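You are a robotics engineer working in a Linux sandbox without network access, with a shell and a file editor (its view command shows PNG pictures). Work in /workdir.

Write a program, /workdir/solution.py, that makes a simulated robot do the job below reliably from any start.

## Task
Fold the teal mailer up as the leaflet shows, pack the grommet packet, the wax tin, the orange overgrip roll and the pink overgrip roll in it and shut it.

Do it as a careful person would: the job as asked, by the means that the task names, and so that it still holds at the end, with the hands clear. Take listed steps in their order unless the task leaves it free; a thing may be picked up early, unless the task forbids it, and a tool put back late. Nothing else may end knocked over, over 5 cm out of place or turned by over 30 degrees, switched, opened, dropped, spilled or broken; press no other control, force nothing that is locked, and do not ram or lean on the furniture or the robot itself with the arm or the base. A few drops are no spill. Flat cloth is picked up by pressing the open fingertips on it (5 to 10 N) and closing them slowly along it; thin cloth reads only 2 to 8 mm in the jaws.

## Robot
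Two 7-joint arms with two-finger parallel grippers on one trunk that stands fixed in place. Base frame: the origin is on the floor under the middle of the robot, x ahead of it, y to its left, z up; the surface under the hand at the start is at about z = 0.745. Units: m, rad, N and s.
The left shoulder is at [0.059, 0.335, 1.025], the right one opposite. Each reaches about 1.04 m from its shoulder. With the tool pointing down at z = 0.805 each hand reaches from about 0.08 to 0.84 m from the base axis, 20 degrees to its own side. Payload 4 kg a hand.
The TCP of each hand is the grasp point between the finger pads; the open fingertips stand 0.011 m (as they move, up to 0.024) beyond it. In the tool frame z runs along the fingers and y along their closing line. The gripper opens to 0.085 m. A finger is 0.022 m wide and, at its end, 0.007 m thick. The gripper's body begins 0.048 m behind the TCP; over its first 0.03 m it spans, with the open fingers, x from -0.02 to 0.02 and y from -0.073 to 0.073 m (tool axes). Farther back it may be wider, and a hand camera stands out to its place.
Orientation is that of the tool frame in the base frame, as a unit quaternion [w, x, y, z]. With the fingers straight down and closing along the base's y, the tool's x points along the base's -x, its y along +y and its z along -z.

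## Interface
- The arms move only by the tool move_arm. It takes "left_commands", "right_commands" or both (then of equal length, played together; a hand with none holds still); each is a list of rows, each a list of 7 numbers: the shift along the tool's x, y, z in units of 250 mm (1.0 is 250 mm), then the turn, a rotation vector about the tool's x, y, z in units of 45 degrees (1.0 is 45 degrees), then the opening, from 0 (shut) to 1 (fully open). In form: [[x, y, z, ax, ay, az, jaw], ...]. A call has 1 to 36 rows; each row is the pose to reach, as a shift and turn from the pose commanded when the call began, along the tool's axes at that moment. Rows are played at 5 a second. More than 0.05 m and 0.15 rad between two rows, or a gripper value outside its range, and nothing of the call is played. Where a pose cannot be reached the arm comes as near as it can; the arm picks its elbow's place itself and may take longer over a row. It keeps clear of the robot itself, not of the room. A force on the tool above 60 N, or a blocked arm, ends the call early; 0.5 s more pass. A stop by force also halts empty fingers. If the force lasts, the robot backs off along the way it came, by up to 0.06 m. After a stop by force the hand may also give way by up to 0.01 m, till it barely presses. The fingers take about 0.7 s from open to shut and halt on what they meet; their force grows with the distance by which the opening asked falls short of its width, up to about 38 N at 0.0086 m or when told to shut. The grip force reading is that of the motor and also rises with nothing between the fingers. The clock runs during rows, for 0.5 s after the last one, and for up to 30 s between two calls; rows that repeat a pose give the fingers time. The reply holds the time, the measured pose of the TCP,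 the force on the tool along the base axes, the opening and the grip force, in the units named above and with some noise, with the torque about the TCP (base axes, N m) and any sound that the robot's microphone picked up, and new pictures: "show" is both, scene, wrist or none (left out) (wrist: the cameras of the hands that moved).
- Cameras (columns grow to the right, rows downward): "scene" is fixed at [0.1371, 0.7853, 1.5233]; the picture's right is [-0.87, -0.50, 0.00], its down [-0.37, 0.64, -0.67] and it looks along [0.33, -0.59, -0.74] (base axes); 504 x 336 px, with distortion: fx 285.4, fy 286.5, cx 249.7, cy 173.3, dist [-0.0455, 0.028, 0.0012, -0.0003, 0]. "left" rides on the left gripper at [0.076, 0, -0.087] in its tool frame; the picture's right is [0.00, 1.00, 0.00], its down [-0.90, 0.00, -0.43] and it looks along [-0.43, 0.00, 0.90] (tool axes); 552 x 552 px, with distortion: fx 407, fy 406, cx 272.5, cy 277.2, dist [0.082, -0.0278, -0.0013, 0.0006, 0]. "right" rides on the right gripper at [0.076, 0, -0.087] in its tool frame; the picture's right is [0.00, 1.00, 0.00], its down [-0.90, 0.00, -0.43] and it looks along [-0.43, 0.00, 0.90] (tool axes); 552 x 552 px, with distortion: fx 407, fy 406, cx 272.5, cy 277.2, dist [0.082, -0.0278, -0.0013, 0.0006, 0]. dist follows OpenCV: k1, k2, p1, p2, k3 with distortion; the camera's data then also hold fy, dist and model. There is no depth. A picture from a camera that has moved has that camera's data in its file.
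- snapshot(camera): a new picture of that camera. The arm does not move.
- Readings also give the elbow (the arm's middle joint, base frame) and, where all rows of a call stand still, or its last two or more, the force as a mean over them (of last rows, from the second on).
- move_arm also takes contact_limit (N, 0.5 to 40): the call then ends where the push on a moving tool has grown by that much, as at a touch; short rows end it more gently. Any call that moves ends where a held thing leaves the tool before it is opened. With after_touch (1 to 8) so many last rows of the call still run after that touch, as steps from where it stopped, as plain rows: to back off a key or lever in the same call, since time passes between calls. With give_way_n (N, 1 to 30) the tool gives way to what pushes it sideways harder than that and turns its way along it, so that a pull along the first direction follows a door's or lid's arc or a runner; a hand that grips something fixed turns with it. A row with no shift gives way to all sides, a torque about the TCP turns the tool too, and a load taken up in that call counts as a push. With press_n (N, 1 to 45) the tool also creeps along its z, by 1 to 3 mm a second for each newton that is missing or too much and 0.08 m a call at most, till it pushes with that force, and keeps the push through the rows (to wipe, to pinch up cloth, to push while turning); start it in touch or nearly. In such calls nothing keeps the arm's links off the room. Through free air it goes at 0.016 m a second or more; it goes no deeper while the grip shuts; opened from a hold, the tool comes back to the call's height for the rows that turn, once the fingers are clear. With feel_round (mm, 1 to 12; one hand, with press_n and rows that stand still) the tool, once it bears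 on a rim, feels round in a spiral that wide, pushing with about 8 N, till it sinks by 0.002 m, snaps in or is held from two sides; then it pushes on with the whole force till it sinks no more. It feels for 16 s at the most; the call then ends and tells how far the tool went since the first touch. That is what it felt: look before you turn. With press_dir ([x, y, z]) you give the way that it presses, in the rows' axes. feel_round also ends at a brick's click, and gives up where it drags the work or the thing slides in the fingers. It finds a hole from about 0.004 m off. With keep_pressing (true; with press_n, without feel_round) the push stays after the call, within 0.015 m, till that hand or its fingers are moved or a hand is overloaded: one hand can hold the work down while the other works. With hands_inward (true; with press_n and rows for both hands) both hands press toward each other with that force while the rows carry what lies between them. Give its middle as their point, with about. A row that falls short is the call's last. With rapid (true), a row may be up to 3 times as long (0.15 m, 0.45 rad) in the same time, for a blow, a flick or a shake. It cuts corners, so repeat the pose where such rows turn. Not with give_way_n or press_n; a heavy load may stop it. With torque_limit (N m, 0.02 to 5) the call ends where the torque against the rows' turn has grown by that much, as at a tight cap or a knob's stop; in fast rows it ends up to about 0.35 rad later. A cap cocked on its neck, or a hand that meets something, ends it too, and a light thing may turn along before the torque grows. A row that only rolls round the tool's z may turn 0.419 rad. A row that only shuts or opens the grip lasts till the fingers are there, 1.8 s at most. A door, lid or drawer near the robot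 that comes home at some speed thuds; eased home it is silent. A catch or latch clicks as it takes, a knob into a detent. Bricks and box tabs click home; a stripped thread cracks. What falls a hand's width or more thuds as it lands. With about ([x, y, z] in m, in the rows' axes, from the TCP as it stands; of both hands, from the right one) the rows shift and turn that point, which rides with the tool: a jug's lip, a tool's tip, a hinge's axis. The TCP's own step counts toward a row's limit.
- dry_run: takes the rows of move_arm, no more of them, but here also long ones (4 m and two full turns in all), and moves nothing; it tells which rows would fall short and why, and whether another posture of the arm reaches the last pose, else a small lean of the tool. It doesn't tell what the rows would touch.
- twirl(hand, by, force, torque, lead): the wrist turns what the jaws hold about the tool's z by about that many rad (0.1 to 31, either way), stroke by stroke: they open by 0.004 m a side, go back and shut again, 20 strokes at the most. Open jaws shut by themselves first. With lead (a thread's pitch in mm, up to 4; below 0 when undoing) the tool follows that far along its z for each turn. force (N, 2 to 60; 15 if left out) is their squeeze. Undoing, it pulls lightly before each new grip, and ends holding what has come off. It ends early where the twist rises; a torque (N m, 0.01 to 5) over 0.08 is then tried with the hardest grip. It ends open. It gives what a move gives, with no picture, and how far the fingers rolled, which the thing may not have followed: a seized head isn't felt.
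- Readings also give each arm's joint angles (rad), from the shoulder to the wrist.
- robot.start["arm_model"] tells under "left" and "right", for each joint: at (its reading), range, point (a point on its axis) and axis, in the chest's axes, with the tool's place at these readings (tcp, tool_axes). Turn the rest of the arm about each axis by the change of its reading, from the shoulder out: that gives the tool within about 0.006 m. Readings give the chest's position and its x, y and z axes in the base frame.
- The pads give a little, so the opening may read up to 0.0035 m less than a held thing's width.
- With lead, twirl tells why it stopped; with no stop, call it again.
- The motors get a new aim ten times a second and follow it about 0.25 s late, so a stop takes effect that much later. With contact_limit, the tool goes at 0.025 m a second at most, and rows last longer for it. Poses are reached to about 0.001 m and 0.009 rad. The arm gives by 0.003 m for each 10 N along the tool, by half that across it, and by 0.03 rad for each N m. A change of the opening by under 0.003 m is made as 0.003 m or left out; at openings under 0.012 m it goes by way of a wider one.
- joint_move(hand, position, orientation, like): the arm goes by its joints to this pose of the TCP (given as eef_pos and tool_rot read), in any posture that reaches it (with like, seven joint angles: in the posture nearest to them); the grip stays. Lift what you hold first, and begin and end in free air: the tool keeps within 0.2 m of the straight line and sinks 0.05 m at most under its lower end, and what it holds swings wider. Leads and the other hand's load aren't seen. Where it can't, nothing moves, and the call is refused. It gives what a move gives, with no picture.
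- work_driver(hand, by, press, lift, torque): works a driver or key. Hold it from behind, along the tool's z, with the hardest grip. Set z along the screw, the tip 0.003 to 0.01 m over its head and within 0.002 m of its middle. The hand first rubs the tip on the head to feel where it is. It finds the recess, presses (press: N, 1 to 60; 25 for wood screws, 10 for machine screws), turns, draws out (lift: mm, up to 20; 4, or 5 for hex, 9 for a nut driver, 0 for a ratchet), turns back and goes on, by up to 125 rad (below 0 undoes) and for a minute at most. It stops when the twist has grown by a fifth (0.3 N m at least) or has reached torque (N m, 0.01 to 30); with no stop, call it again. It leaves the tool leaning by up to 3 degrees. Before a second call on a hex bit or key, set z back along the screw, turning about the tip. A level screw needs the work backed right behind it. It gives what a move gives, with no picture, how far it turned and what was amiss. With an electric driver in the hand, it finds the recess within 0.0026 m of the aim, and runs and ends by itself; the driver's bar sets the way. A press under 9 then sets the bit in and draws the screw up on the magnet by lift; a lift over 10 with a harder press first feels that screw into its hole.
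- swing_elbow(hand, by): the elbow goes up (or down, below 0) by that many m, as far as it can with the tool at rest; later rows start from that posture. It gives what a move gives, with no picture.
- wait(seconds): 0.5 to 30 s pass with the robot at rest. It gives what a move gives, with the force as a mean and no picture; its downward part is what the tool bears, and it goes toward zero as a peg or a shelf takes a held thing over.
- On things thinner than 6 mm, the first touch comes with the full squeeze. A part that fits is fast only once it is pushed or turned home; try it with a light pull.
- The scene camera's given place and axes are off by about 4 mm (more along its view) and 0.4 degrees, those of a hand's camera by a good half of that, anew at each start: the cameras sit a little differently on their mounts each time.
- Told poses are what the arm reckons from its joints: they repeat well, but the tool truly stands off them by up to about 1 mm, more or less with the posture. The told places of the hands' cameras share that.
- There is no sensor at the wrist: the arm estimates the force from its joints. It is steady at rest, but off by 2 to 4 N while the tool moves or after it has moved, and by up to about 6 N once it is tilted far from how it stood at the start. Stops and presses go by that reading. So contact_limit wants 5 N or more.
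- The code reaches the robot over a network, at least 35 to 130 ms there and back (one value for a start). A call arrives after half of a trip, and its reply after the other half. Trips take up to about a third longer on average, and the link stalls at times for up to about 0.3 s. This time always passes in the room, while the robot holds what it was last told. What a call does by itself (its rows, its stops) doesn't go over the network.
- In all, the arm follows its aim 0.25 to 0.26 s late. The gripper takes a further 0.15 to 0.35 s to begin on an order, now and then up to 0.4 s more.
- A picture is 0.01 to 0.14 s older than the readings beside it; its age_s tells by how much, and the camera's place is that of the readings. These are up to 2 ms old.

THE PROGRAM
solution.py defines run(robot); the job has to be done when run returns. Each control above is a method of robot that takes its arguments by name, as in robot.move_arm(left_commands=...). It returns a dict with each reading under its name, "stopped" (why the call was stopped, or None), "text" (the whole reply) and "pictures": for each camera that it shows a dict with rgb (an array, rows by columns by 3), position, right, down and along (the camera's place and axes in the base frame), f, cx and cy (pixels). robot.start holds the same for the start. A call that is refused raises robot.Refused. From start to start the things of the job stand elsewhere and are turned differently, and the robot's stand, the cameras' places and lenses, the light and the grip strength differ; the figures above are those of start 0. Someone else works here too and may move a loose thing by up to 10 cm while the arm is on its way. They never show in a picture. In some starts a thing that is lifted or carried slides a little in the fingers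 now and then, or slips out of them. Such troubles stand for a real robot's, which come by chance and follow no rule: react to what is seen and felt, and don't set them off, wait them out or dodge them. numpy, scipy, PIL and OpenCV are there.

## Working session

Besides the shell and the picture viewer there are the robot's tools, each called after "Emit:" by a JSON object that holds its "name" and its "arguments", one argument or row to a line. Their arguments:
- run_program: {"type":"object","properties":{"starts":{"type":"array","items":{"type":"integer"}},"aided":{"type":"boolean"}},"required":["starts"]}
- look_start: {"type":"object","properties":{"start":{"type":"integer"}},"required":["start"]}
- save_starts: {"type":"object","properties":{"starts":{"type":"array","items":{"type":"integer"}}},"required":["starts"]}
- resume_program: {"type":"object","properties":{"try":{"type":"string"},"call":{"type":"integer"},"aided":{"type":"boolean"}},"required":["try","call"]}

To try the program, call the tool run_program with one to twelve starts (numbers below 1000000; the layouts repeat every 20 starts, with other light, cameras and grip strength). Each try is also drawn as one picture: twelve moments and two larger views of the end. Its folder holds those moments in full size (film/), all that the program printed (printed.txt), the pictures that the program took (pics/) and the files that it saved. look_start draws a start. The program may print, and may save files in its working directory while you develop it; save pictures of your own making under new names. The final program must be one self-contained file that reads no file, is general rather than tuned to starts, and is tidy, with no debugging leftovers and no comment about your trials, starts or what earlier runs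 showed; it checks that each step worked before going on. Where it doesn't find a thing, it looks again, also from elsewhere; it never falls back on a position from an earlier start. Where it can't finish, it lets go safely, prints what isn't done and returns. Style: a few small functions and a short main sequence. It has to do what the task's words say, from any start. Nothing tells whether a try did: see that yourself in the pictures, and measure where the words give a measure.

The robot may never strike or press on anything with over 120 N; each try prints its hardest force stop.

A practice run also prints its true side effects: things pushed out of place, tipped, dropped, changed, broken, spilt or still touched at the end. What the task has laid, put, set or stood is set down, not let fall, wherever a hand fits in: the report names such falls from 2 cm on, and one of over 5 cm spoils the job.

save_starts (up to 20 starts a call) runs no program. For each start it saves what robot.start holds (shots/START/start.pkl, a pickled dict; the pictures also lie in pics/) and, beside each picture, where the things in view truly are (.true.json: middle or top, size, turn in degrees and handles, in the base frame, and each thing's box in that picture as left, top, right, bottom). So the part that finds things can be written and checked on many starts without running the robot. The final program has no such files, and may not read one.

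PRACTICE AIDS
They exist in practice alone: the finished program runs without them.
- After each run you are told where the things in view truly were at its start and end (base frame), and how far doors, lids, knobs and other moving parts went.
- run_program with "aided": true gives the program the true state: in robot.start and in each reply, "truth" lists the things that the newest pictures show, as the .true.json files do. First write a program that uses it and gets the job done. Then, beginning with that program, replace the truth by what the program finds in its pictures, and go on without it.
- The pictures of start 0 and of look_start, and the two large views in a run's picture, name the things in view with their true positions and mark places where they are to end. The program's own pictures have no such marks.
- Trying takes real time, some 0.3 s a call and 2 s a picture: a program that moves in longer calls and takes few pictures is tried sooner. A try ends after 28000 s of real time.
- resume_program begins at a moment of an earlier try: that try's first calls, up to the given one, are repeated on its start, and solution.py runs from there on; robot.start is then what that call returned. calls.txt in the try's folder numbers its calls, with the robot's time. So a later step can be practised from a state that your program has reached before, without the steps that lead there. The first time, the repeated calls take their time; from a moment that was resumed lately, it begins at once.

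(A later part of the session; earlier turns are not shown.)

View /workdir/runs/074_start1000/film.png

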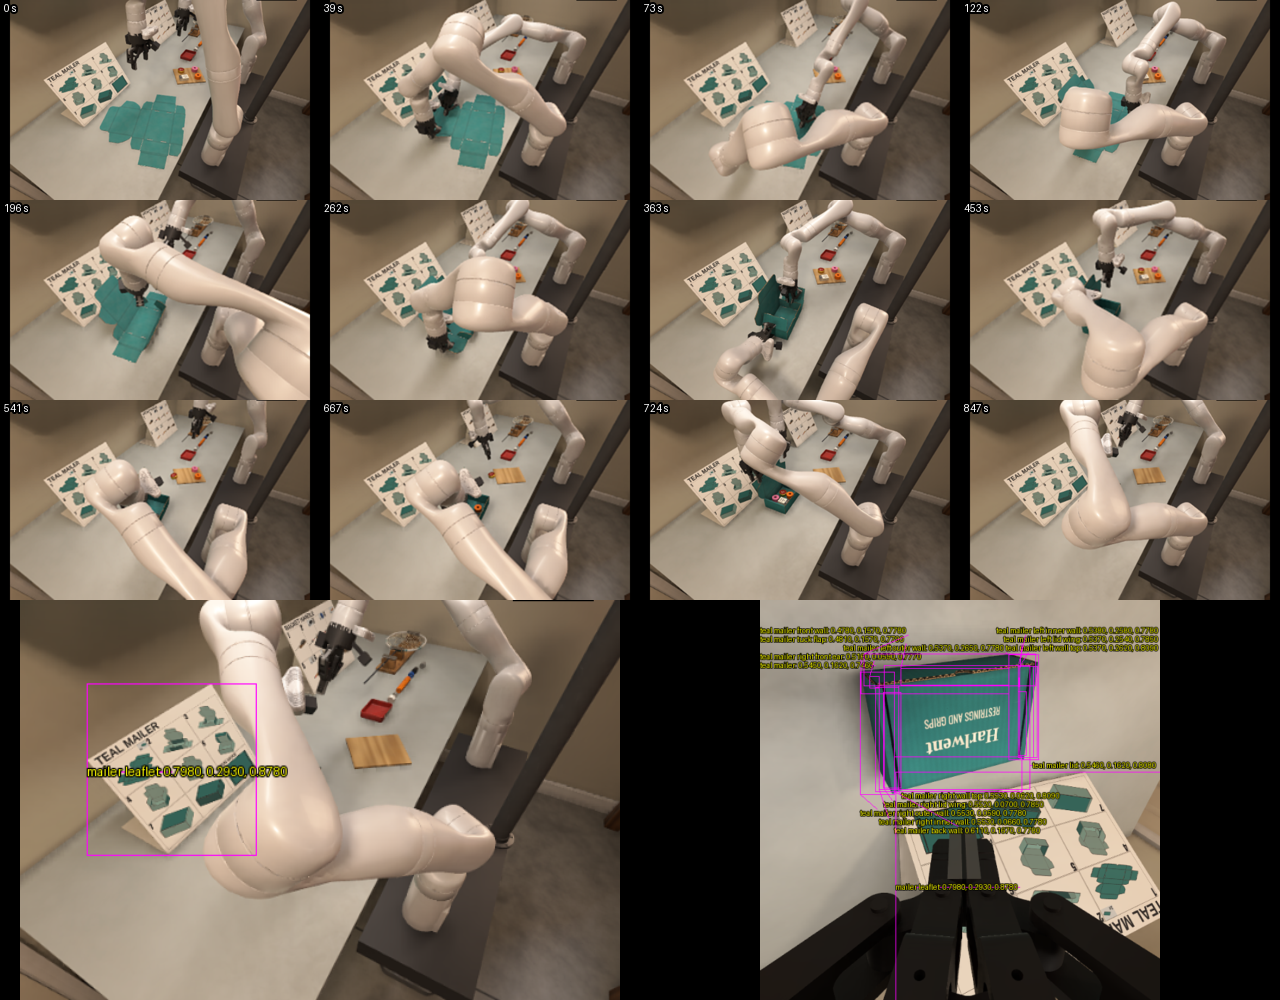

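```bash
cd /workdir && cat solution.py | sed -n 1,640p
```

```text
"""Folds the teal mailer up, packs the four things in it and shuts it.

Lengths are in mm and angles in degrees. Hand poses are given in the mailer's frame: its origin lies
on the table under the middle of the mailer's floor, X runs to the right, Y toward the lid and Z up.
Card springs back about half of the way, so each flap is bent well past the angle it is to keep.
"""
import re
from collections import Counter, namedtuple
from contextlib import suppress
from functools import partial
from itertools import product

import cv2
import numpy as np
from scipy.ndimage import map_coordinates
from scipy.spatial.transform import Rotation

TABLE = 745.0
LEFT, RIGHT = -1, 1
SIDE = {LEFT: "left", RIGHT: "right"}
X, Y, Z = np.eye(3)


class Setback(Exception):
    """A step did not go as it should."""


# ---------------------------------------------------------------- geometry

def sin(angle):
    return np.sin(np.radians(angle))


def cos(angle):
    return np.cos(np.radians(angle))


def unit(vector):
    return np.asarray(vector, float) / np.linalg.norm(vector)


def about(axis, angle):
    return Rotation.from_rotvec(axis * np.radians(angle))


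def swing(along, normal, angle):
    """A panel's direction and inner normal after it has been folded up by the angle."""
    return along * cos(angle) + normal * sin(angle), normal * cos(angle) - along * sin(angle)


def between(*keys, steps=4):
    """The key tuples, with evenly spaced ones put in between."""
    return [keys[0]] + [t for a, b in zip(keys, keys[1:]) for t in np.linspace(a, b, steps + 1)[1:]]


def aim(fingers, camera):
    """Tool rotation with the fingers along one direction and the camera toward another."""
    z = unit(fingers)
    x = unit(camera - z * np.dot(camera, z))
    return Rotation.from_matrix(np.column_stack([x, np.cross(z, x), z]))


def tilt(to_right, to_back, camera=-Y):
    """Fingers down, the hand leaning by these angles toward +X and +Y."""
    return aim([-sin(to_right) / cos(to_right), -sin(to_back) / cos(to_back), -1], camera)


def lean(side, backward, elevation, roll=0):
    """The hand lies out to one side of its fingertip, the camera on top."""
    out = np.array([side * cos(backward), sin(backward), 0])
    return aim(-swing(out, Z, elevation)[0], Z) * about(Z, side * roll)


def finger_reach(gap):
    """How far the fingertips stand beyond the TCP at this opening."""
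    return np.sqrt(57.15 ** 2 - (gap / 2 - 4.9) ** 2) - 32.9 + gap / 94


class Pose(namedtuple("Pose", "tip turn gap")):
    """The point between the fingertips, the tool's rotation and the opening."""

    def __new__(cls, tip, turn, gap=0.0):
        return super().__new__(cls, np.asarray(tip, float), turn, float(gap))

    def moved(self, x=0, y=0, z=0):
        return Pose(self.tip + [x, y, z], self.turn, self.gap)

    def backed(self, distance):
        return self.moved(*self.turn.apply(-distance * Z))

    def opened(self, gap):
        return Pose(self.tip, self.turn, gap)

    def toward(self, other, part):
        turn = self.turn * Rotation.from_rotvec(part * (self.turn.inv() * other.turn).as_rotvec())
        return Pose(self.tip + part * (other.tip - self.tip), turn, self.gap + part * (other.gap - self.gap))


def touching(point, normal, turn):
    """Pose in which the shut fingers just touch a face with that outward normal."""
    corners = [[a * x, b * y, -h] for a in (-1, 1) for b in (-1, 1) for x, y, h in ((11, 6.5, 0), (10, 12.5, 6))]
    return Pose(point - normal * (turn.apply(corners) @ normal).min(), turn)


def viewing(target, distance, turn):
    """Pose from which the hand's camera sees the target in the part of the picture that is free of fingers."""
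    return Pose(target + turn.apply([0.24 * distance - 76, 0, 111 - 0.97 * distance]), turn)


# ---------------------------------------------------------------- the mailer

def oblong(length, half_width):
    return [(0, -half_width), (length, -half_width), (length, half_width), (0, half_width)]


EAR = [(0, 2.5), (58, 2.5), (62, 6.5), (62, 44.5), (37, 58.5), (0, 60.5)]
WING = [(0, 2), (18.6, 8.5), (30.6, 23.5), (42.6, 41.5), (53, 59), (53, 104), (0, 122.5)]
TUCK = [(0, -87.4), (40, -87.4), (51, -81), (56.5, -68), (56.5, 68), (51, 81), (40, 87.4), (0, 87.4)]
INNER_WALL = [(0, -63.5), (61.5, -60), (61.5, 60), (0, 63.5)]
HINGES = ["back", "front", "lid", "tuck"] + [
    f"{side} {part}" for side in SIDE.values() for part in ("back ear", "front ear", "wing", "outer", "top", "inner")]


class Panel(namedtuple("Panel", "root along across normal outline")):
    """A flat piece of card: a point of its crease, its axes, the normal to the inside, and its outline."""

    def at(self, along, across=0, inward=0):
        return self.root + along * self.along + across * self.across + inward * self.normal

    def next(self, length, angle, outline):
        """The panel that hangs on this one's far edge."""
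        along, normal = swing(self.along, self.normal, angle)
        return Panel(self.at(length), along, self.across, normal, outline)

    def flap(self, across, angle, outline):
        """The panel that hangs on one of this one's side edges."""
        along, normal = swing(np.sign(across) * self.across, self.normal, angle)
        return Panel(self.at(0, across), along, self.along, normal, outline)


def end_wall(end, angle):
    """The back wall (end 1) or the front wall (end -1)."""
    return Panel(1.5 * Z, end * Y, X, Z, None).next(66.5, angle, oblong(63, 100))


def side_wall(side, outer, top, inner):
    """The outer wall, the narrow top and the inner wall of one side."""
    first = Panel(1.5 * Z, side * X, Y, Z, None).next(103.2, outer, oblong(63.1, 67.5))
    second = first.next(63.1, top, oblong(6.7, 64))
    return first, second, second.next(6.7, inner, INNER_WALL)


def lid_panel(angle, back=89):
    return end_wall(1, back).next(63, angle, oblong(129.5, 92.4))


def tuck_panel(lid, angle):
    return lid.next(129.5, angle, TUCK)


def wing_panel(lid, side, angle):
    return lid.flap(side * 92.4, angle, WING)


def ear_panel(wall, side, angle):
    return wall.flap(side * 100, angle, EAR)


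def locked(state, side):
    """Whether that side stays upright by itself, as it does only when its tabs hold it."""
    return state[SIDE[side] + " outer"] > 82


def mailer_panels(state):
    back, front = end_wall(1, state["back"]), end_wall(-1, state["front"])
    lid = lid_panel(state["lid"], state["back"])
    panels = [Panel(1.5 * Z - 66.5 * Y, Y, X, Z, oblong(133, 103.2)), back, front, lid, tuck_panel(lid, state["tuck"])]
    for side, name in SIDE.items():
        panels += [ear_panel(back, side, state[name + " back ear"]), ear_panel(front, side, state[name + " front ear"]),
                   wing_panel(lid, side, state[name + " wing"]),
                   *side_wall(side, *(state[f"{name} {part}"] for part in ("outer", "top", "inner")))]
    return panels


def mailer_shape(state):
    """The corners of all panels in the room, and the panel's normal at each."""
    panels, turn = mailer_panels(state), about(Z, state["yaw"]).as_matrix()
    corners = np.vstack([p.root + np.dot(p.outline, [p.along, p.across]) for p in panels])
    normals = np.repeat([p.normal for p in panels], [len(p.outline) for p in panels], axis=0)
    return corners @ turn.T + [state["x"], state["y"], 0], normals @ turn.T


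# ---------------------------------------------------------------- seeing the mailer

MOUNTS = {f"{camera} camera {k}": spread for camera in SIDE.values() for k, spread in enumerate((2, 2, 3, .25, .25, .25))}
FLAT = dict.fromkeys(HINGES + list(MOUNTS), 0.0) | {"x": 410.0, "y": 220.0, "yaw": -90.0}
PLACE = {"x": 40, "y": 40, "yaw": 15}
PANEL_ENDS = np.cumsum([len(panel.outline) for panel in mailer_panels(FLAT)])


def edge_weights():
    """The matrix that turns the panels' corners into points all along their edges."""
    corners = mailer_shape(FLAT)[0]
    return np.vstack([np.linspace(a, b, int(np.linalg.norm((a - b) @ corners) / 5) + 3)[1:-1]
                      for panel in np.split(np.eye(len(corners)), PANEL_ENDS[:-1])
                      for a, b in zip(panel, np.roll(panel, 1, axis=0))])


EDGES = edge_weights()


def disc(radius):
    return cv2.getStructuringElement(cv2.MORPH_ELLIPSE, (2 * radius + 1,) * 2)


def despeckled(mask, radius):
    return cv2.morphologyEx(np.uint8(mask), cv2.MORPH_OPEN, disc(radius)) > 0


def widened(mask, radius):
    return cv2.dilate(np.uint8(mask), disc(radius)) > 0


def edge_distance(mask):
    """Each pixel's distance from the mask's edge, negative inside. Narrow slits don't count."""
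    mask = cv2.morphologyEx(np.uint8(mask), cv2.MORPH_CLOSE, disc(3))
    outside, inside = (cv2.distanceTransform(m, cv2.DIST_L2, 5) for m in (1 - mask, mask))
    return cv2.GaussianBlur(np.clip(np.where(mask, 0.5 - inside, outside - 0.5), -300, 300), (0, 0), 0.8)


def sample(image, pixels):
    return map_coordinates(image, pixels[:, ::-1].T, order=1)


def table_grey(rgb):
    """How a camera renders the grey of the table, which fills much of this picture."""
    pixels = rgb[::4, ::4].reshape(-1, 3)
    grey = pixels[(pixels.min(1) > 60) & (pixels.max(1) < 1.45 * pixels.min(1))]
    return np.float32(np.median(grey, axis=0) if len(grey) > 200 else 160)


class Picture:
    """A picture freed of distortion and cast, with its teal part and the part that no black gripper hides."""

    def __init__(self, camera, data, grey):
        self.camera = camera
        self.place = 1000 * np.array(data["position"]) - TABLE * Z
        self.axes = np.array([data["right"], data["down"], data["along"]])
        self.lens = np.array([[data["f"], 0, data["cx"]], [0, data["fy"], data["cy"]], [0, 0, 1]])
        plain = cv2.undistort(np.float32(data["rgb"]), self.lens, np.array(data["dist"]))
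        self.rgb = cv2.GaussianBlur(plain, (0, 0), 0.8) / grey
        red, green, blue = np.moveaxis(self.rgb, 2, 0)
        tint = (green + blue) / 2 - red
        self.teal = widened(despeckled(tint > 0.4 * red + 0.05, 1), 2) & (tint > cv2.dilate(tint, disc(2)) / 2)
        dark = despeckled((self.rgb.max(2) < 0.36) & ~self.teal, 2)
        dark[[0, -1]] = dark[:, [0, -1]] = True
        self.clear = ~widened(dark, 7)
        self.distance = edge_distance(self.teal)

    def mounted(self, state):
        """The camera's true place and axes."""
        error = [state.get(f"{self.camera} camera {k}", 0.0) for k in range(6)]
        return self.place + error[:3] @ self.axes, Rotation.from_rotvec(np.radians(error[3:])).as_matrix() @ self.axes

    def pixels(self, state, points):
        place, axes = self.mounted(state)
        seen = (points - place) @ (self.lens @ axes).T
        return seen[:, :2] / np.maximum(seen[:, 2:], 20)

    def points(self, state, pixels, height):
        """Where the pixels' rays meet the level plane of that height."""
        place, axes = self.mounted(state)
        rays = np.column_stack([pixels, np.ones(len(pixels))]) @ np.linalg.inv(self.lens @ axes).T
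        return place + rays * (height - place[2]) / np.minimum(rays[:, 2:], -1e-3)

    def facing(self, shape):
        """The corners of the faces that are turned to the camera; the cut edges are not teal."""
        corners, normals = shape
        return corners + 1.5 * normals * np.sign(np.sum((self.place - corners) * normals, axis=1, keepdims=True))

    def covered(self, state, shape):
        """The part of the picture that the mailer covers."""
        mask = np.zeros(self.teal.shape, np.uint8)
        for face in np.split(np.int32(np.round(16 * self.pixels(state, self.facing(shape)))), PANEL_ENDS[:-1]):
            cv2.fillPoly(mask, [face], 1, shift=4)
        return mask > 0

    def outline(self, state, shape):
        """The edge points that are seen on the mailer's outline."""
        pixels = self.pixels(state, EDGES @ self.facing(shape))
        outside = sample(edge_distance(self.covered(state, shape)), pixels) > -1.1
        return EDGES[outside & (sample(np.float32(self.clear), pixels) > 0.99)]


def outlines(state, pictures):
    shape = mailer_shape(state)
    return {picture: picture.outline(state, shape) for picture in pictures}


def misses(state, chosen):
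    """By how many pixels each chosen point of the outline misses the edge of the teal."""
    shape = mailer_shape(state)
    return np.concatenate([sample(picture.distance, picture.pixels(state, edges @ picture.facing(shape)))
                           for picture, edges in chosen.items()])


def agreement(state, pictures):
    """The part of the mailer's outline that is found in the pictures."""
    miss = misses(state, outlines(state, pictures))
    return np.sum(np.abs(miss) < 2) / max(len(miss), 50)


def cover(state, pictures):
    """How much more teal than else the mailer would cover in the pictures."""
    shape = mailer_shape(state)
    return sum(2 * p.teal[seen].sum() - seen.sum() for p in pictures for seen in [p.covered(state, shape) & p.clear])


def fit(state, pictures, spreads):
    """The nearby state that fits the pictures best. spreads names what may change, and by about how much."""
    def changed(change):
        return state | {name: state[name] + spreads[name] * c for name, c in zip(spreads, change)}
    change, each = np.zeros(len(spreads)), np.eye(len(spreads))
    for tolerance in (20, 14, 10, 7, 5, 3.5, 2.5, 2, 1.5, 1.5):
        chosen = outlines(changed(change), pictures)
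        miss = misses(changed(change), chosen)
        slopes = np.array([(misses(changed(change + 0.01 * one), chosen) - miss) / 0.01 for one in each])
        weighted = slopes / (1 + (miss / tolerance) ** 2) ** 2 / (3 * tolerance) ** 2
        change -= np.linalg.solve(weighted @ slopes.T + each, weighted @ miss + change)
    return changed(change)


def search(state, pictures, hinges=()):
    """The state that covers the teal best, of places all round this one and of all angles of the hinges named."""
    for shift, turn in ((50, 15), (20, 6)):
        state = max((state | {"x": state["x"] + shift * i, "y": state["y"] + shift * j, "yaw": state["yaw"] + turn * k}
                     for i, j, k in product(range(-3, 4), range(-3, 4), range(-2, 3))), key=lambda s: cover(s, pictures))
        for hinge in hinges:
            angles = sorted(range(0, 101, 10), key=lambda angle: abs(angle - state[hinge]))
            state = max((state | {hinge: float(angle)} for angle in angles), key=lambda s: cover(s, pictures))
    return state


# ---------------------------------------------------------------- seeing the things

Thing = namedtuple("Thing", "name width height colour has lacks", defaults=[()])
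GRID = np.mgrid[-44:45, -44:45]


def circle(radius):
    return np.clip(radius + 0.5 - np.hypot(*GRID), 0, 1)


def band(start, end):
    return (np.abs(GRID[0]) <= 20) & (GRID[1] >= start) & (GRID[1] <= end)


# A thing is known by the colour of its top and by the shapes that the top has and lacks.
PACKET = Thing("grommet packet", 40, 22, "plain", [band(-30, 14), band(15, 30)])
TIN = Thing("wax tin", 49, 21, "wine", [circle(20.7), circle(24.3)], [circle(8)])
ROLLS = [Thing(colour + " overgrip roll", 44, 26, colour, [circle(22), circle(8)]) for colour in ("orange", "pink")]
THINGS = {thing.name: thing for thing in (PACKET, TIN, *ROLLS)}


def colours(rgb):
    """Masks of the colours that the things and their board have, wide enough for glare and overexposure."""
    red, green, blue = np.moveaxis(rgb + 0.02, 2, 0)
    reddish, yellowish = (red - green) / (red + green), (green - blue) / (green + blue)
    return {"plain": (np.abs(reddish) < 0.1) & (np.abs(yellowish) < 0.1),
            "wine": (reddish > -0.06) & (np.abs(yellowish - 0.04) < 0.11),
            "orange": (reddish > 0.08) & (yellowish > 0.15),
            "pink": (reddish > 0.04) & (yellowish < -0.02),
            "wood": (reddish > 0.02) & (yellowish > 0.07)}


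def grain(image):
    """The edges of an image as complex numbers: the phase is twice their direction, the size grows with their contrast."""
    image = cv2.GaussianBlur(np.float32(image), (0, 0), 0.8)
    return np.sum(np.atleast_3d(np.gradient(image, axis=0) + 1j * np.gradient(image, axis=1)) ** 2, axis=2)


def weighed(image, weights):
    return cv2.filter2D(np.float32(image), -1, np.float32(weights))


def likeness(thing, edges, yaw):
    """For each place of a plan view, how well its edges follow the thing's shapes with that turn."""
    def found(shape):
        wanted = grain(cv2.warpAffine(np.float32(shape), cv2.getRotationMatrix2D((44, 44), float(yaw), 1), shape.shape))
        return np.clip((weighed(edges.real, wanted.real) + weighed(edges.imag, wanted.imag)) / np.abs(wanted).sum(), 0, 1)
    return np.prod([found(shape) for shape in thing.has] + [1 - found(shape) ** 2 for shape in thing.lacks], axis=0) ** 0.5


def locate(thing, picture, state, near=None):
    """The middle of the thing's underside and its turn, in the room; None if the picture does not show it."""
    middle, half = picture.points(state, [[276, 190]], 0)[0], int(0.7 * picture.place[2])
    x, y = np.mgrid[-half:half, -half:half] + middle[:2, None, None]
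    plan = np.column_stack([x.ravel(), y.ravel(), np.full(x.size, thing.height + 6)])
    pixels = np.float32(picture.pixels(state, plan)).reshape(*x.shape, 2)
    rgb = cv2.remap(picture.rgb, pixels, None, cv2.INTER_LINEAR)
    masks, edges, yaw = colours(rgb), grain(np.log(rgb + 0.1)), 0
    edges /= np.abs(edges) + 0.03 ** 2
    coloured = np.clip(weighed(masks[thing.colour], circle(19) / circle(19).sum()) / 0.6, 0, 1)
    for turns in (range(0, 360, 10), range(-6, 7, 2)) if thing is PACKET else ():
        yaw = max((yaw + turn for turn in turns), key=lambda yaw: np.max(coloured * likeness(thing, edges, yaw)))
    score = coloured * likeness(thing, edges, yaw)
    if near is not None:
        score[np.hypot(x - near[0], y - near[1]) < 12] *= 1.25
    best = np.unravel_index(score.argmax(), score.shape)
    if score[best] < 0.66:
        return None
    around = np.abs(np.hypot(x - x[best], y - y[best]) - 40) < 5
    base = 9 if masks["wood"][around].mean() > 0.35 else 0
    return Pose(picture.points(state, [pixels[best]], thing.height + base)[0] - thing.height * Z, about(Z, yaw))


# ---------------------------------------------------------------- the arms

POSTURE = [-0.2, 0.5, -0.7, 1.45, 0.3, 1.4, 2.5]


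class Rig:
    """Moves the hands in the mailer's frame and keeps what is known of the mailer and the cameras."""

    def __init__(self, robot):
        self.robot, self.reply = robot, robot.start
        self.state = dict(FLAT)
        self.aims = {hand: self.reading(hand) for hand in SIDE}
        self.greys = {camera: table_grey(data["rgb"]) for camera, data in robot.start["pictures"].items()}
        self.expected, self.holds, self.seated, self.packed, self.attempts = {}, {}, set(), set(), Counter()
        self.sounds, self.warned, self.gripping = "", False, False

    def to_room(self, pose):
        frame = about(Z, self.state["yaw"])
        return Pose(frame.apply(pose.tip) + [self.state["x"], self.state["y"], 0], frame * pose.turn, pose.gap)

    def to_mailer(self, pose):
        frame = about(Z, -self.state["yaw"])
        return Pose(frame.apply(pose.tip - [self.state["x"], self.state["y"], 0]), frame * pose.turn, pose.gap)

    def reading(self, hand):
        """The hand's measured pose in the room."""
        gap = np.clip(1000 * self.reply[SIDE[hand] + "_grip_width"], 0, 85)
        turn = Rotation.from_quat(np.roll(self.reply[SIDE[hand] + "_tool_rot"], -1))
        tcp = 1000 * np.array(self.reply[SIDE[hand] + "_eef_pos"]) - TABLE * Z
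        return Pose(tcp, turn, gap).backed(-finger_reach(gap))

    def measured(self, hand):
        return self.to_mailer(self.reading(hand))

    def aimed(self, hand):
        return self.to_mailer(self.aims[hand])

    def push_up(self, hand):
        return self.reply[SIDE[hand] + "_ft_force"][2]

    def give(self, hand):
        """How far the arm has yielded to what the hand presses on."""
        return np.linalg.norm(self.reading(hand).tip - self.aims[hand].tip)

    def go(self, hand, *poses, **options):
        self.together({hand: poses}, **options)

    def together(self, paths, step=30, turn=7, **options):
        """Leads the hands through their poses in step with each other, in rows of at most that shift and turn."""
        paths = {hand: [self.aims[hand]] + [self.to_room(pose) for pose in path] for hand, path in paths.items()}
        rows = {hand: [] for hand in paths}
        for legs in zip(*(zip(path, path[1:]) for path in paths.values())):
            size = max(max(np.linalg.norm(b.tip - a.tip) / step, np.degrees((a.turn.inv() * b.turn).magnitude()) / turn,
                           np.linalg.norm(b.backed(finger_reach(b.gap)).tip - a.backed(finger_reach(a.gap)).tip) / 45)
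                       for a, b in legs)
            count = max(1, int(np.ceil(size - 1e-6)))
            for hand, (a, b) in zip(paths, legs):
                rows[hand] += [a.toward(b, k / count) for k in range(1, count + 1)]
        for first in range(0, len(next(iter(rows.values()))), 36):
            self.play({hand: poses[first:first + 36] for hand, poses in rows.items()}, **options)
            if self.reply["stopped"]:
                break

    def play(self, rows, **options):
        """One call of move_arm. A stop is a setback, but for a touch that was asked for and for card that was not gripped."""
        def row(start, pose):
            shift = pose.backed(finger_reach(pose.gap)).tip - start.backed(finger_reach(start.gap)).tip
            return [*(start.turn.inv().apply(shift) / 250).tolist(),
                    *((start.turn.inv() * pose.turn).as_rotvec() / (np.pi / 4)).tolist(), float(np.clip(pose.gap / 85, 0, 1))]
        commands = {SIDE[hand] + "_commands": [row(self.aims[hand], pose) for pose in poses] for hand, poses in rows.items()}
        self.reply = self.robot.move_arm(**commands, **options)
        self.sounds += str(self.reply.get("heard") or "")
        rows = {hand: rows.get(hand, [self.aims[hand]] * len(next(iter(rows.values())))) for hand in SIDE}
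        stop = "a pose was out of reach" if "out of reach" in self.reply["text"] else self.reply["stopped"]
        self.aims = {hand: self.reading(hand) if stop else rows[hand][-1] for hand in SIDE}
        if stop and "left the tool" in stop and not self.gripping:
            row = int(re.search(r"\d+|$", stop)[0] or 36)
            self.together({hand: map(self.to_mailer, poses[min(row, len(poses)) - 1:]) for hand, poses in rows.items()}, step=6)
        elif stop and "as much as was asked" not in stop:
            raise Setback(stop)

    def reset(self, hand, pose, like=None):
        """Goes to the pose by the joints, which also makes the commanded pose known exactly."""
        pose = self.to_room(pose).opened(self.aims[hand].gap)
        self.reply = self.robot.joint_move(
            hand=SIDE[hand], position=((pose.backed(finger_reach(pose.gap)).tip + TABLE * Z) / 1000).tolist(),
            orientation=np.roll(pose.turn.as_quat(), 1).tolist(), like=like or list(self.reply[SIDE[hand] + "_joint angles"]))
        self.aims[hand] = self.reading(hand) if self.reply["stopped"] else pose

    def picture(self, camera):
        return Picture(camera, self.robot.snapshot(camera=camera)["pictures"][camera], self.greys[camera])


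# ---------------------------------------------------------------- moves that many steps share

DOWN = tilt(0, 0)
HOME = {LEFT: viewing([0, 20, 50], 410, tilt(-26, -12, 0.6 * X - Y)), RIGHT: viewing([0, 20, 50], 410, tilt(26, -12))}


def travel(rig, paths):
    rig.together(paths, step=45, turn=8)


def pictures_from(rig, poses):
    """Brings the hands to rest at these poses, or as near as they come, and returns their cameras' pictures."""
    with suppress(Setback, rig.robot.Refused):
        travel(rig, {hand: [pose] for hand, pose in poses.items()})
        for hand, pose in poses.items():
            rig.reset(hand, pose)
    return [rig.picture(SIDE[hand]) for hand in poses]


def unwind(rig):
    """Brings both arms to the posture from which the wrists can turn inward."""
    for hand in sorted(SIDE, key=lambda hand: -rig.reply[SIDE[hand] + "_joint angles"][6]):
        for x, z in ((0, 300), (-60, 360), (60, 330)):
            with suppress(rig.robot.Refused):
                rig.reset(hand, Pose([190 + 230 * hand, 30 + x, z], DOWN), POSTURE)
                break


def survey(rig):
    """Finds the flat blank and, from its outline in several views, how the cameras sit on their mounts."""
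    views = [{hand: viewing([0, 70, 0], 450, tilt(30 * hand, -6, -hand * X)) for hand in SIDE},
             {hand: viewing([0, 40, 0], 430, tilt(41 * hand, -7, -hand * X - 0.4 * Y)) for hand in SIDE}, HOME]
    unwind(rig)
    for _ in range(3):
        pictures = []
        for poses in views:
            pictures += pictures_from(rig, poses)
            if poses is views[0] or agreement(rig.state, pictures) < 0.3:
                rig.state = fit(search(rig.state, pictures), pictures, PLACE)
        rig.state = fit(rig.state, pictures, PLACE | MOUNTS)
        if min(agreement(rig.state, [picture]) for picture in pictures) > 0.75:
            return
    raise Setback("the flat mailer is not to be seen")


def best_fit(guesses, pictures, hinges):
    """Fits the guesses as they are; failing that, at other places, with other angles of these hinges, and of all."""
    best, score = None, -1
    for searched, enough in ((None, 0.8), ((), 0.8), (hinges, 0.7), (HINGES, 0)):
        spreads = PLACE | dict.fromkeys(HINGES, 1.5) | dict.fromkeys(searched or hinges, 10)
        for guess in guesses:
            state = fit(guess if searched is None else search(guess, pictures, searched), pictures, spreads)
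            if agreement(state, pictures) > score + 0.03:
                best, score = state, agreement(state, pictures)
        if score >= enough:
            return best


def look(rig):
    """Measures the mailer's place and angles from the home poses, starting from what the last step should have done."""
    hinges = [name for name in HINGES if name in rig.expected and "ear" not in name]
    guesses = [rig.state | rig.expected, rig.state]
    rig.state, rig.expected, rig.gripping = guesses[0], {}, False
    for aside in (0, 0, -40, 40):
        pictures = pictures_from(rig, {hand: pose.moved(aside) for hand, pose in HOME.items()})
        best = best_fit(guesses, pictures, hinges)
        shift = np.hypot(best["x"] - rig.state["x"], best["y"] - rig.state["y"])
        rig.state, guesses = best, [best]
        if agreement(best, pictures) > 0.6 and shift < 60:
            return
    raise Setback("the mailer is not to be seen as it should be")


def check_place(rig):
    """A last look before touching the mailer, in case it has been moved. It never warns twice running."""
    pictures = [rig.picture(camera) for camera in ("scene", *SIDE.values())]
    found = search(rig.state, pictures)
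    gain = (cover(found, pictures) - cover(rig.state, pictures)) / (1 + sum(picture.teal.sum() for picture in pictures))
    rig.warned = not rig.warned and gain > 0.05 and np.hypot(found["x"] - rig.state["x"], found["y"] - rig.state["y"]) > 15
    if rig.warned:
        rig.expected = {name: found[name] for name in PLACE}
        raise Setback("the mailer seems to have been moved")


def hold(rig, hand, pose, force, way=None):
    """Holds the mailer down: the shut fingers are aimed as far into it as gives the force."""
    rig.go(hand, pose.moved(z=12), pose.moved(z=7), pose.moved(z=2))
    free, depth = rig.push_up(hand), 9
    way = unit(-0.25 * pose.turn.apply(Z) * [1, 1, 0] - Z if way is None else way)
    rig.holds[hand] = pose
    for _ in range(4):
        rig.go(hand, *[pose.moved(*depth * way)] * 2, step=3)
        felt = rig.push_up(hand) - free
        last, depth = depth, min(32, 2 + (depth - 2) * min(2.6, force / max(felt, 1)))
        if abs(felt - force) < 0.11 * force or depth == last:
            break
    if felt < force / 2:
        raise Setback("the holding hand met nothing")


def release(rig, hand):
    pose = rig.holds.pop(hand, rig.aimed(hand))
    rig.go(hand, pose, pose.moved(z=10), step=8)
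    travel(rig, {hand: [pose.backed(50).moved(z=50)]})


def on_floor(side, x=33, y=-5, backward=0, elevation=62):
    """Where a hand holds the mailer's floor, leaning out to its own side."""
    return touching(np.array([side * x, y, 3]), Z, lean(side, backward, elevation))


def above(pose):
    return [pose.backed(70).moved(z=70), pose.moved(z=35)]


def pinch(rig, paths):
    """Leads the open fingers along the paths and shuts them on the card."""
    rig.together(paths, step=15)
    rig.gripping = True
    rig.together({hand: [path[-1].opened(0)] * 2 for hand, path in paths.items()})
    if not all(0.6 < rig.measured(hand).gap < 14 for hand in paths):
        raise Setback("the fingers missed the card")


def back_off(rig):
    """Lets go of whatever is touched and draws both hands back."""
    for hand in SIDE:
        pose = rig.measured(hand)
        if pose.tip[2] < 260:
            pose = pose.opened(pose.gap if hand in rig.holds else min(85, pose.gap + 14))
            for goal in (pose, pose.backed(70), pose.backed(90).moved(z=60)):
```

```bash
cd /workdir && cat solution.py | sed -n 640,960p
```

```text
            for goal in (pose, pose.backed(70), pose.backed(90).moved(z=60)):
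                with suppress(Setback):
                    rig.go(hand, goal, goal, step=15)
    rig.holds = {}


# ---------------------------------------------------------------- folding

def lift_flap(rig, hand, held, edge, outward, turn, radius, give, way=None):
    """Creases a flap that lies flat and gets a fingertip under it, while the other hand holds the mailer.

    The fingertip is pressed against the flap's edge till the arm gives by so much, and lifts the edge by friction.
    Returns the function that gives the fingertip's poses on the flap's arc.
    """
    beside = Pose(np.array(edge) + 16.5 * outward, turn)
    travel(rig, {hand: above(beside), -hand: above(held)})
    check_place(rig)
    hold(rig, -hand, held, min(27 + give, 37), way)
    rig.go(hand, beside.moved(z=5))
    rig.go(hand, beside.moved(z=-3), step=2)
    pose, push = beside.moved(*-outward).moved(z=rig.measured(hand).tip[2] - 0.3), give + 4
    rig.go(hand, pose)
    for _ in range(4):
        pose = pose.moved(*-push * outward)
        rig.go(hand, pose, step=3)
        push = give - (rig.measured(hand).tip - pose.tip) @ outward
        if push < 0.8:
            break

    def arc(angle, farther=0, lower=0):
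        spoke = swing(outward, Z, angle)[0] * (radius + farther)
        return Pose(pose.tip * [1, 1, 0] - radius * outward + spoke - lower * Z, turn)
    rig.go(hand, *map(arc, range(2, 47, 2)))
    rig.go(hand, arc(46, 10), arc(25, 18, 8), arc(13, 18, 9), step=8)
    return arc


def lift_wing(rig):
    """Stands the lid's left wing up, as a handle."""
    rig.expected = {"left wing": 37}
    held = on_floor(RIGHT, 25, 200, -20, 58)
    arc = lift_flap(rig, LEFT, held, [-145.5, 210, 0], -X, tilt(0, 0, X), 48, 5.5)
    rig.go(LEFT, *(arc(angle, 4, 10) for angle in range(18, 79, 5)))
    rig.go(LEFT, arc(50, 14, 0), arc(50, 14, 0).moved(-20, 0, 60), step=15)
    release(rig, RIGHT)


def wing_handle(back, wing, out=23, gap=0, lid=0):
    """The left hand's grip on the left wing, from the side."""
    panel = wing_panel(lid_panel(lid, back), LEFT, wing)
    return Pose(panel.at(out, 50), aim(-panel.along, panel.across), gap)


def fold_back(rig):
    """Swings the lid forward by its wing, which creases the back wall."""
    rig.expected = {"back": 62, "lid": 0, "left wing": 5}
    start, held = rig.state["back"], on_floor(RIGHT, -20, -10, -25, 58)

    def swung(back, **options):
        return wing_handle(back, np.interp(back, [20, 45, 70, 90, 115, 140], [45, 42, 32, 22, 0, -22]), **options)
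    wing = rig.state["left wing"] + 6
    waiting = wing_handle(start, wing, 80, 38)
    travel(rig, {LEFT: [waiting.moved(z=90), waiting], RIGHT: above(held)})
    check_place(rig)
    hold(rig, RIGHT, held, 36)
    pinch(rig, {LEFT: [wing_handle(start, wing, gap=38)]})
    rig.go(LEFT, *map(swung, np.linspace(start, 95, 20)))
    release(rig, RIGHT)
    travel(rig, {RIGHT: [HOME[RIGHT].moved(80, -60, -60)]})
    rig.go(LEFT, *map(swung, [*range(100, 146, 5), *range(140, 69, -5)]))
    rig.go(LEFT, *[swung(70, gap=34)] * 3, swung(70, out=85, gap=34))


def drag(rig, place):
    """Slides the mailer to that place, by the left wall once it stands and by the wing before that."""
    rig.expected = dict(zip(PLACE, place))
    if locked(rig.state, LEFT):
        grip = Pose([-100, 0, 37], DOWN)
    else:
        grip = wing_handle(rig.state["back"], rig.state["left wing"], lid=rig.state["lid"])
    travel(rig, {LEFT: [grip.backed(70).moved(z=50).opened(36), grip.backed(60).opened(36)]})
    check_place(rig)
    pinch(rig, {LEFT: [grip.opened(36)]})
    start = rig.to_room(grip.moved(z=1.5))
    rig.state = rig.state | rig.expected
    start, end = rig.to_mailer(start), grip.moved(z=1.5)
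    rig.together({LEFT: [start, end, grip], RIGHT: [rig.aimed(RIGHT), HOME[RIGHT], HOME[RIGHT]]}, step=15, turn=3)
    rig.go(LEFT, *[grip.opened(36)] * 3, grip.backed(65).opened(36))


def fold_front(rig):
    """Creases the front wall."""
    rig.expected = {"front": 71}

    def pushing(angle, clear=0):
        wall = end_wall(-1, angle)
        return touching(wall.at(50, 30, -1.5 - clear), -wall.normal, tilt(min(20, (angle - 80) / 1.5), 0))
    arc = lift_flap(rig, RIGHT, on_floor(LEFT, -15, 20, 0, 55), [30, -128.5, 0], -Y, DOWN, 61.5, 14, [-0.1, -0.38, -1])
    rig.go(RIGHT, *(arc(angle, 5.5, 10) for angle in range(18, 79, 5)))
    rig.go(RIGHT, *map(pushing, [*range(85, 151, 5), *range(140, 79, -10)]), pushing(70, 5), pushing(65, 20))
    travel(rig, {RIGHT: [pushing(65, 20).moved(60, 0, 90)]})
    release(rig, LEFT)


def pushing_ear(side, end, wall, angle, clear=0):
    ear = ear_panel(end_wall(end, wall), side, angle)
    point = ear.at(np.interp(angle, [0, 90], [44, 48]), np.interp(angle, [0, 45, 100, 150], [33, 30, 20, 8]), -1.5 - clear)
    return touching(point, -ear.normal, lean(side, end * np.interp(angle, [0, 40, 150], [10, 5, -30]),
                                             np.interp(angle, [0, 150], [40, 52]), end * np.interp(angle, [0, 60], [-20, 0])))


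def fold_ears(rig, side):
    """Creases the two ears of one side inward."""
    rig.expected = {f"{SIDE[side]} back ear": 80, f"{SIDE[side]} front ear": 80, "back": rig.state["back"] - 2,
                    "front": rig.state["front"] - 2}
    held = on_floor(-side)
    for end, wall in ((1, "back"), (-1, "front")):
        pushing = partial(pushing_ear, side, end, rig.state[wall])
        first = pushing(0, 12)
        approach = [Pose([side * 195, 0.8 * first.tip[1], 100], first.turn), first.moved(side * 40, end * 8, 15)]
        if -side not in rig.holds:
            travel(rig, {side: approach, -side: above(held)})
            check_place(rig)
            hold(rig, -side, held, 34)
        else:
            travel(rig, {side: approach})
        rig.go(side, first, *map(pushing, np.linspace(0, 157, 25)))
        rig.go(side, *map(pushing, range(140, 69, -10)), pushing(62, 10), pushing(62, 10).moved(side * 20, 0, 60))
    travel(rig, {side: [HOME[side]]})
    release(rig, -side)


def stand_side(rig, side):
    """Creases one side's outer wall, so that it stands half up."""
    names = [f"{SIDE[side]} {part}" for part in ("outer", "top", "inner")]
    rig.expected = dict(zip(names, (43, 1, 17)))
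    turn, held = tilt(0, 0, -side * X), on_floor(-side)

    def lifting(outer, inner):
        wall = side_wall(side, outer, 0.4 * min(inner, 30), inner - 0.4 * min(inner, 30))[2]
        return Pose(wall.at(61.5, 0, -1.5) + [side * 8, 0, -10], turn)

    def pushing(angle, clear=0):
        wall = side_wall(side, angle, 0, 0)[0]
        return touching(wall.at(np.interp(angle, [30, 60], [57, 52]), 0, -1.5 - clear), -wall.normal,
                        lean(side, 0, np.interp(angle, [30, 92], [25, 39])))
    edge_height = side_wall(side, *(rig.state[name] for name in names))[2].at(61.5)[2]
    if edge_height < 15:
        lift_flap(rig, side, held, [side * 234.5, 0, 0], side * X, turn, 65, 6.5)
    else:
        travel(rig, {side: above(Pose([side * 262, 0, 0], turn)), -side: above(held)})
        check_place(rig)
        hold(rig, -side, held, 34)
    if edge_height < 60:
        rig.go(side, *(lifting(*bend) for bend in ((2, 13), (10, 22), (18, 28), (34, 36), (48, 42), (57, 45))), step=6)
        rig.go(side, lifting(44, 36), lifting(28, 20), Pose([side * 245, 0, 75], turn), step=12)
    travel(rig, {side: [pushing(30).moved(side * 100, 0, 40), pushing(30).moved(side * 50, 0, 14)]})
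    rig.go(side, *map(pushing, np.linspace(30, 93, 14)), step=10)
    rig.go(side, *map(pushing, np.linspace(93, 40, 7)), pushing(33, 8), step=12)
    travel(rig, {side: [pushing(33, 8).moved(side * 75, 0, 35), pushing(33, 8).moved(side * 85, 0, 130)]})
    release(rig, -side)


def pressing_ears(side, back, front, ears, angle, lower):
    """Open fingers on the tips of one side's ears, which tip the end walls from where they rest up to that angle.

    They also lead the ears inward, clear of the side wall that stands half up beneath them. They are aimed so much
    lower that neither ear can slip, and a little nearer, since the arm gives way upward and outward.
    """
    tips = np.array([ear_panel(end_wall(end, max(angle, rest)), side, np.interp(angle, [62, 80], [ears, 89])).at(52, 50)
                     for end, rest in ((1, back), (-1, front))])
    middle = [*tips.mean(0)[:2], tips[:, 2].max()] - lower * Z - 0.18 * max(lower, 0) * Y
    return Pose(middle, tilt(side * 7, 0, -side * X), min(85, tips[0, 1] - tips[1, 1] - 13))


def ends_upright(rig, hand):
    """Whether the pictures show each end wall upright rather than leaning out."""
    pictures, upright = [rig.picture("scene"), rig.picture(SIDE[hand])], rig.state | {"back": 90, "front": 90}
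    return all(cover(upright, pictures) > cover(upright | {end: 60}, pictures) for end in ("back", "front"))


def rolling(side, outer, top, inner, spot, elevation=None, gap=None, clear=0, lower=0):
    """Open fingers astride a side: the upper one on the inner wall, that far from its crease, the lower on the outer."""
    first, _, wall = side_wall(side, outer, top, inner)
    point = wall.at(spot, 0, -1.5)
    if elevation is None:
        span = point - first.at(30, 0, -1.5)
        elevation, gap = np.degrees(np.arctan2(-side * span[0], span[2])), np.linalg.norm(span) - 1
    back, up = swing(side * X, Z, elevation)
    point = point - wall.normal * (clear + max(0, 6.5 * up @ wall.normal, (12.5 * up + 6 * back) @ wall.normal))
    return Pose(point - up * gap / 2 - lower * Z, aim(-back, -Y), gap)


def raise_side(rig, side):
    """Pushes the outer wall upright. For the first side, the other hand brings the end walls up by their ears
    meanwhile. It presses lightly, or they would lean in under the side's top."""
    def raising(*keys):
        return [rolling(side, *key[:3], 14, *key[3:]) for key in between(*keys)[1:]]
    start, middle, end = (43, 3, 16, 28, 20), (68, 4, 20, 29, 31), (89, 8, 24, 32, 46)
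    first = rolling(side, min(rig.state[SIDE[side] + " outer"], 43), 3, 16, 14, 28, 20, clear=12)
    approach = [first.moved(side * 65, 0, 70), first.moved(side * 40, 0, 22)]
    if locked(rig.state, -side):
        travel(rig, {side: approach, -side: above(on_floor(-side))})
        check_place(rig)
        hold(rig, -side, on_floor(-side), 32)
        rig.go(side, first, *raising(start, start, middle), step=6, turn=3)
    else:
        rests = rig.state["back"], rig.state["front"]
        pressing = partial(pressing_ears, -side, *rests, 80 - 5 * min(rig.attempts[side], 3))
        travel(rig, {side: approach, -side: [pressing(0, -70), pressing(0, -30)]})
        check_place(rig)
        rig.together({side: [first] * 2, -side: [pressing(0, -3), pressing(0, 11)]}, step=10)
        rig.together({side: raising(start, start, middle),
                      -side: [pressing(angle, 11) for angle in np.linspace(min(rests), 84, 9)[1:]]}, step=5, turn=3)
        rig.holds[-side] = pressing(84, 0)
    rig.go(side, *raising(middle, end), step=5, turn=3)
    rig.attempts[side] += 1
    if not locked(rig.state, -side) and not ends_upright(rig, -side):
        raise Setback("the fingers missed an ear")


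def crease_top(rig, side):
    """Bends the narrow top inward. A side that has been rolled before needs no pressure, but the lower finger's support."""
    fresh = rig.state[SIDE[side] + " top"] + rig.state[SIDE[side] + " inner"] < 80

    def creasing(*keys):
        return [rolling(side, *key[:3], 14, 32, 46 if fresh else 41, lower=key[3] * fresh) for key in between(*keys)[1:]]
    rig.go(side, *creasing((89, 8, 24, 0), (91, 20, 35, 1), (91, 50, 42, 4)), step=4, turn=3)
    rig.go(side, *creasing((91, 50, 42, 4), (91, 80, 42, 8), (91, 100, 22, 14)), step=4, turn=3)
    if fresh and not 4 < rig.give(side) < 19:
        raise Setback("the side's top does not bend")
    rig.go(side, *creasing((91, 100, 22, 14), (90, 90, 24, 2)), step=4, turn=3)


def gripping(side, x, gap=0, slant=0):
    """A grip from above on a side wall, with the middle of the pads that far out."""
    return Pose([side * x, 0, 31], tilt(side * slant, 0), gap).backed(-18)


def squeeze_side(rig, side):
    """Squeezes the inner wall against the outer one. Rocking the shut hand outward lifts the tabs over the floor."""
    rig.go(side, gripping(side, 88, 33), step=4, turn=3)
    closing = [gripping(side, 103 - gap / 2, gap, -6) for gap in (33, 28, 23, 18)]
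    for slant in (6, 9, 12):
        rig.go(side, *closing, *(gripping(side, 99.8 + s / 3, 0, s) for s in (-6, -6, slant, 0)), turn=3)
        if rig.measured(side).gap < 12:
            return abs(rig.measured(side).tip[0])
        closing = []
    raise Setback("the inner wall does not go down")


def seat_tabs(rig, side, x):
    """Rocks the shut hand inward, which drives the tabs into the slots, and takes a new grip till both have clicked."""
    for slant in (9, 12, 15) if side == LEFT else (9, 9, 9):
        rig.go(side, gripping(side, x), gripping(side, x, 0, -slant), turn=3)
        rig.go(side, *[gripping(side, x + 1, 9 + slant, -slant)] * 3, gripping(side, x + 4, 18), turn=3)
        if rig.sounds.count("click") >= 2:
            break
        rig.go(side, *[gripping(side, x)] * 3)


def press_ridge(rig, side, x):
    """Lets go widely, since a side that springs open clings to the fingers, and presses the tabs all the way in."""
    wide, ridge = gripping(side, x + 16, 70), Pose([side * x, 0, 66], DOWN)
    rig.go(side, *[wide] * 4, wide.moved(z=85), *[ridge.moved(z=30)] * 4)
    hold(rig, side, ridge, 28)
    release(rig, side)


def roll_side(rig, side):
    """Rolls one side's inner wall over the ears and down, and presses its tabs into the slots."""
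    rig.expected = {"back": 90, "front": 90, "left wing": 0} | {
        f"{SIDE[side]} {part}": 90 for part in ("outer", "top", "inner", "back ear", "front ear")}
    if not locked(rig.state, -side):
        rig.expected |= {f"{SIDE[-side]} {part}": angle for part, angle in (("outer", 36), ("back ear", 86), ("front ear", 86))}
    raise_side(rig, side)
    rig.sounds = ""
    crease_top(rig, side)
    rig.go(side, *(rolling(side, *key, 38) for key in between((90, 85, 28), (90, 80, 55), (90, 76, 72))), step=5, turn=3)
    x = squeeze_side(rig, side)
    seat_tabs(rig, side, x)
    press_ridge(rig, side, x)
    release(rig, -side)
    if rig.sounds.count("click") >= 2 or rig.attempts[side] > 1:
        rig.seated.add(side)


# ---------------------------------------------------------------- packing

SLOTS = dict(zip(THINGS, [(-32, -19), (32, 27), (32, -27), (-32, 38)]))
LOOKOUTS = [(400, -180), (400, 20), (560, -200), (300, -300), (560, 0), (280, 0), (480, -400)]
OVER_MAILER = viewing([0, -15, 20], 350, tilt(15, 0)).opened(60)
WATCHING = viewing([0, 20, 50], 430, tilt(-40, -12, X - 0.6 * Y))
RIGHT_SHOULDER = np.array([59, -335, 1025 - TABLE])


def sight(rig, thing, pose, near=None):
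    """Where the right hand's camera sees the thing from that pose, or None."""
    picture, = pictures_from(rig, {RIGHT: pose})
    spot = locate(thing, picture, rig.state, near and rig.to_room(near).tip)
    return spot and rig.to_mailer(spot)


def find(rig, thing):
    """Looks for the thing from above, at one part of the table after another."""
    targets = [rig.to_mailer(Pose([x, y, 20], about(Z, -90) * DOWN)) for x, y in LOOKOUTS]
    poses = [viewing(target.tip, 400, target.turn).opened(60) for target in targets]
    for pose in poses[:2] + [OVER_MAILER] + poses[2:]:
        if spot := sight(rig, thing, pose):
            return spot
    raise Setback(f"the {thing.name} is not to be seen")


def inside(spot):
    return np.all(np.abs(spot.tip[:2]) < [93, 65])


def in_tray(x, y, gap=0):
    """A grip on the mailer's floor, leaning so that the hand clears both the front wall and the lid."""
    return Pose([x, y, 13], tilt(0, -np.interp(y, [-43, -27, 38], [0, 3, 17])), gap)
```

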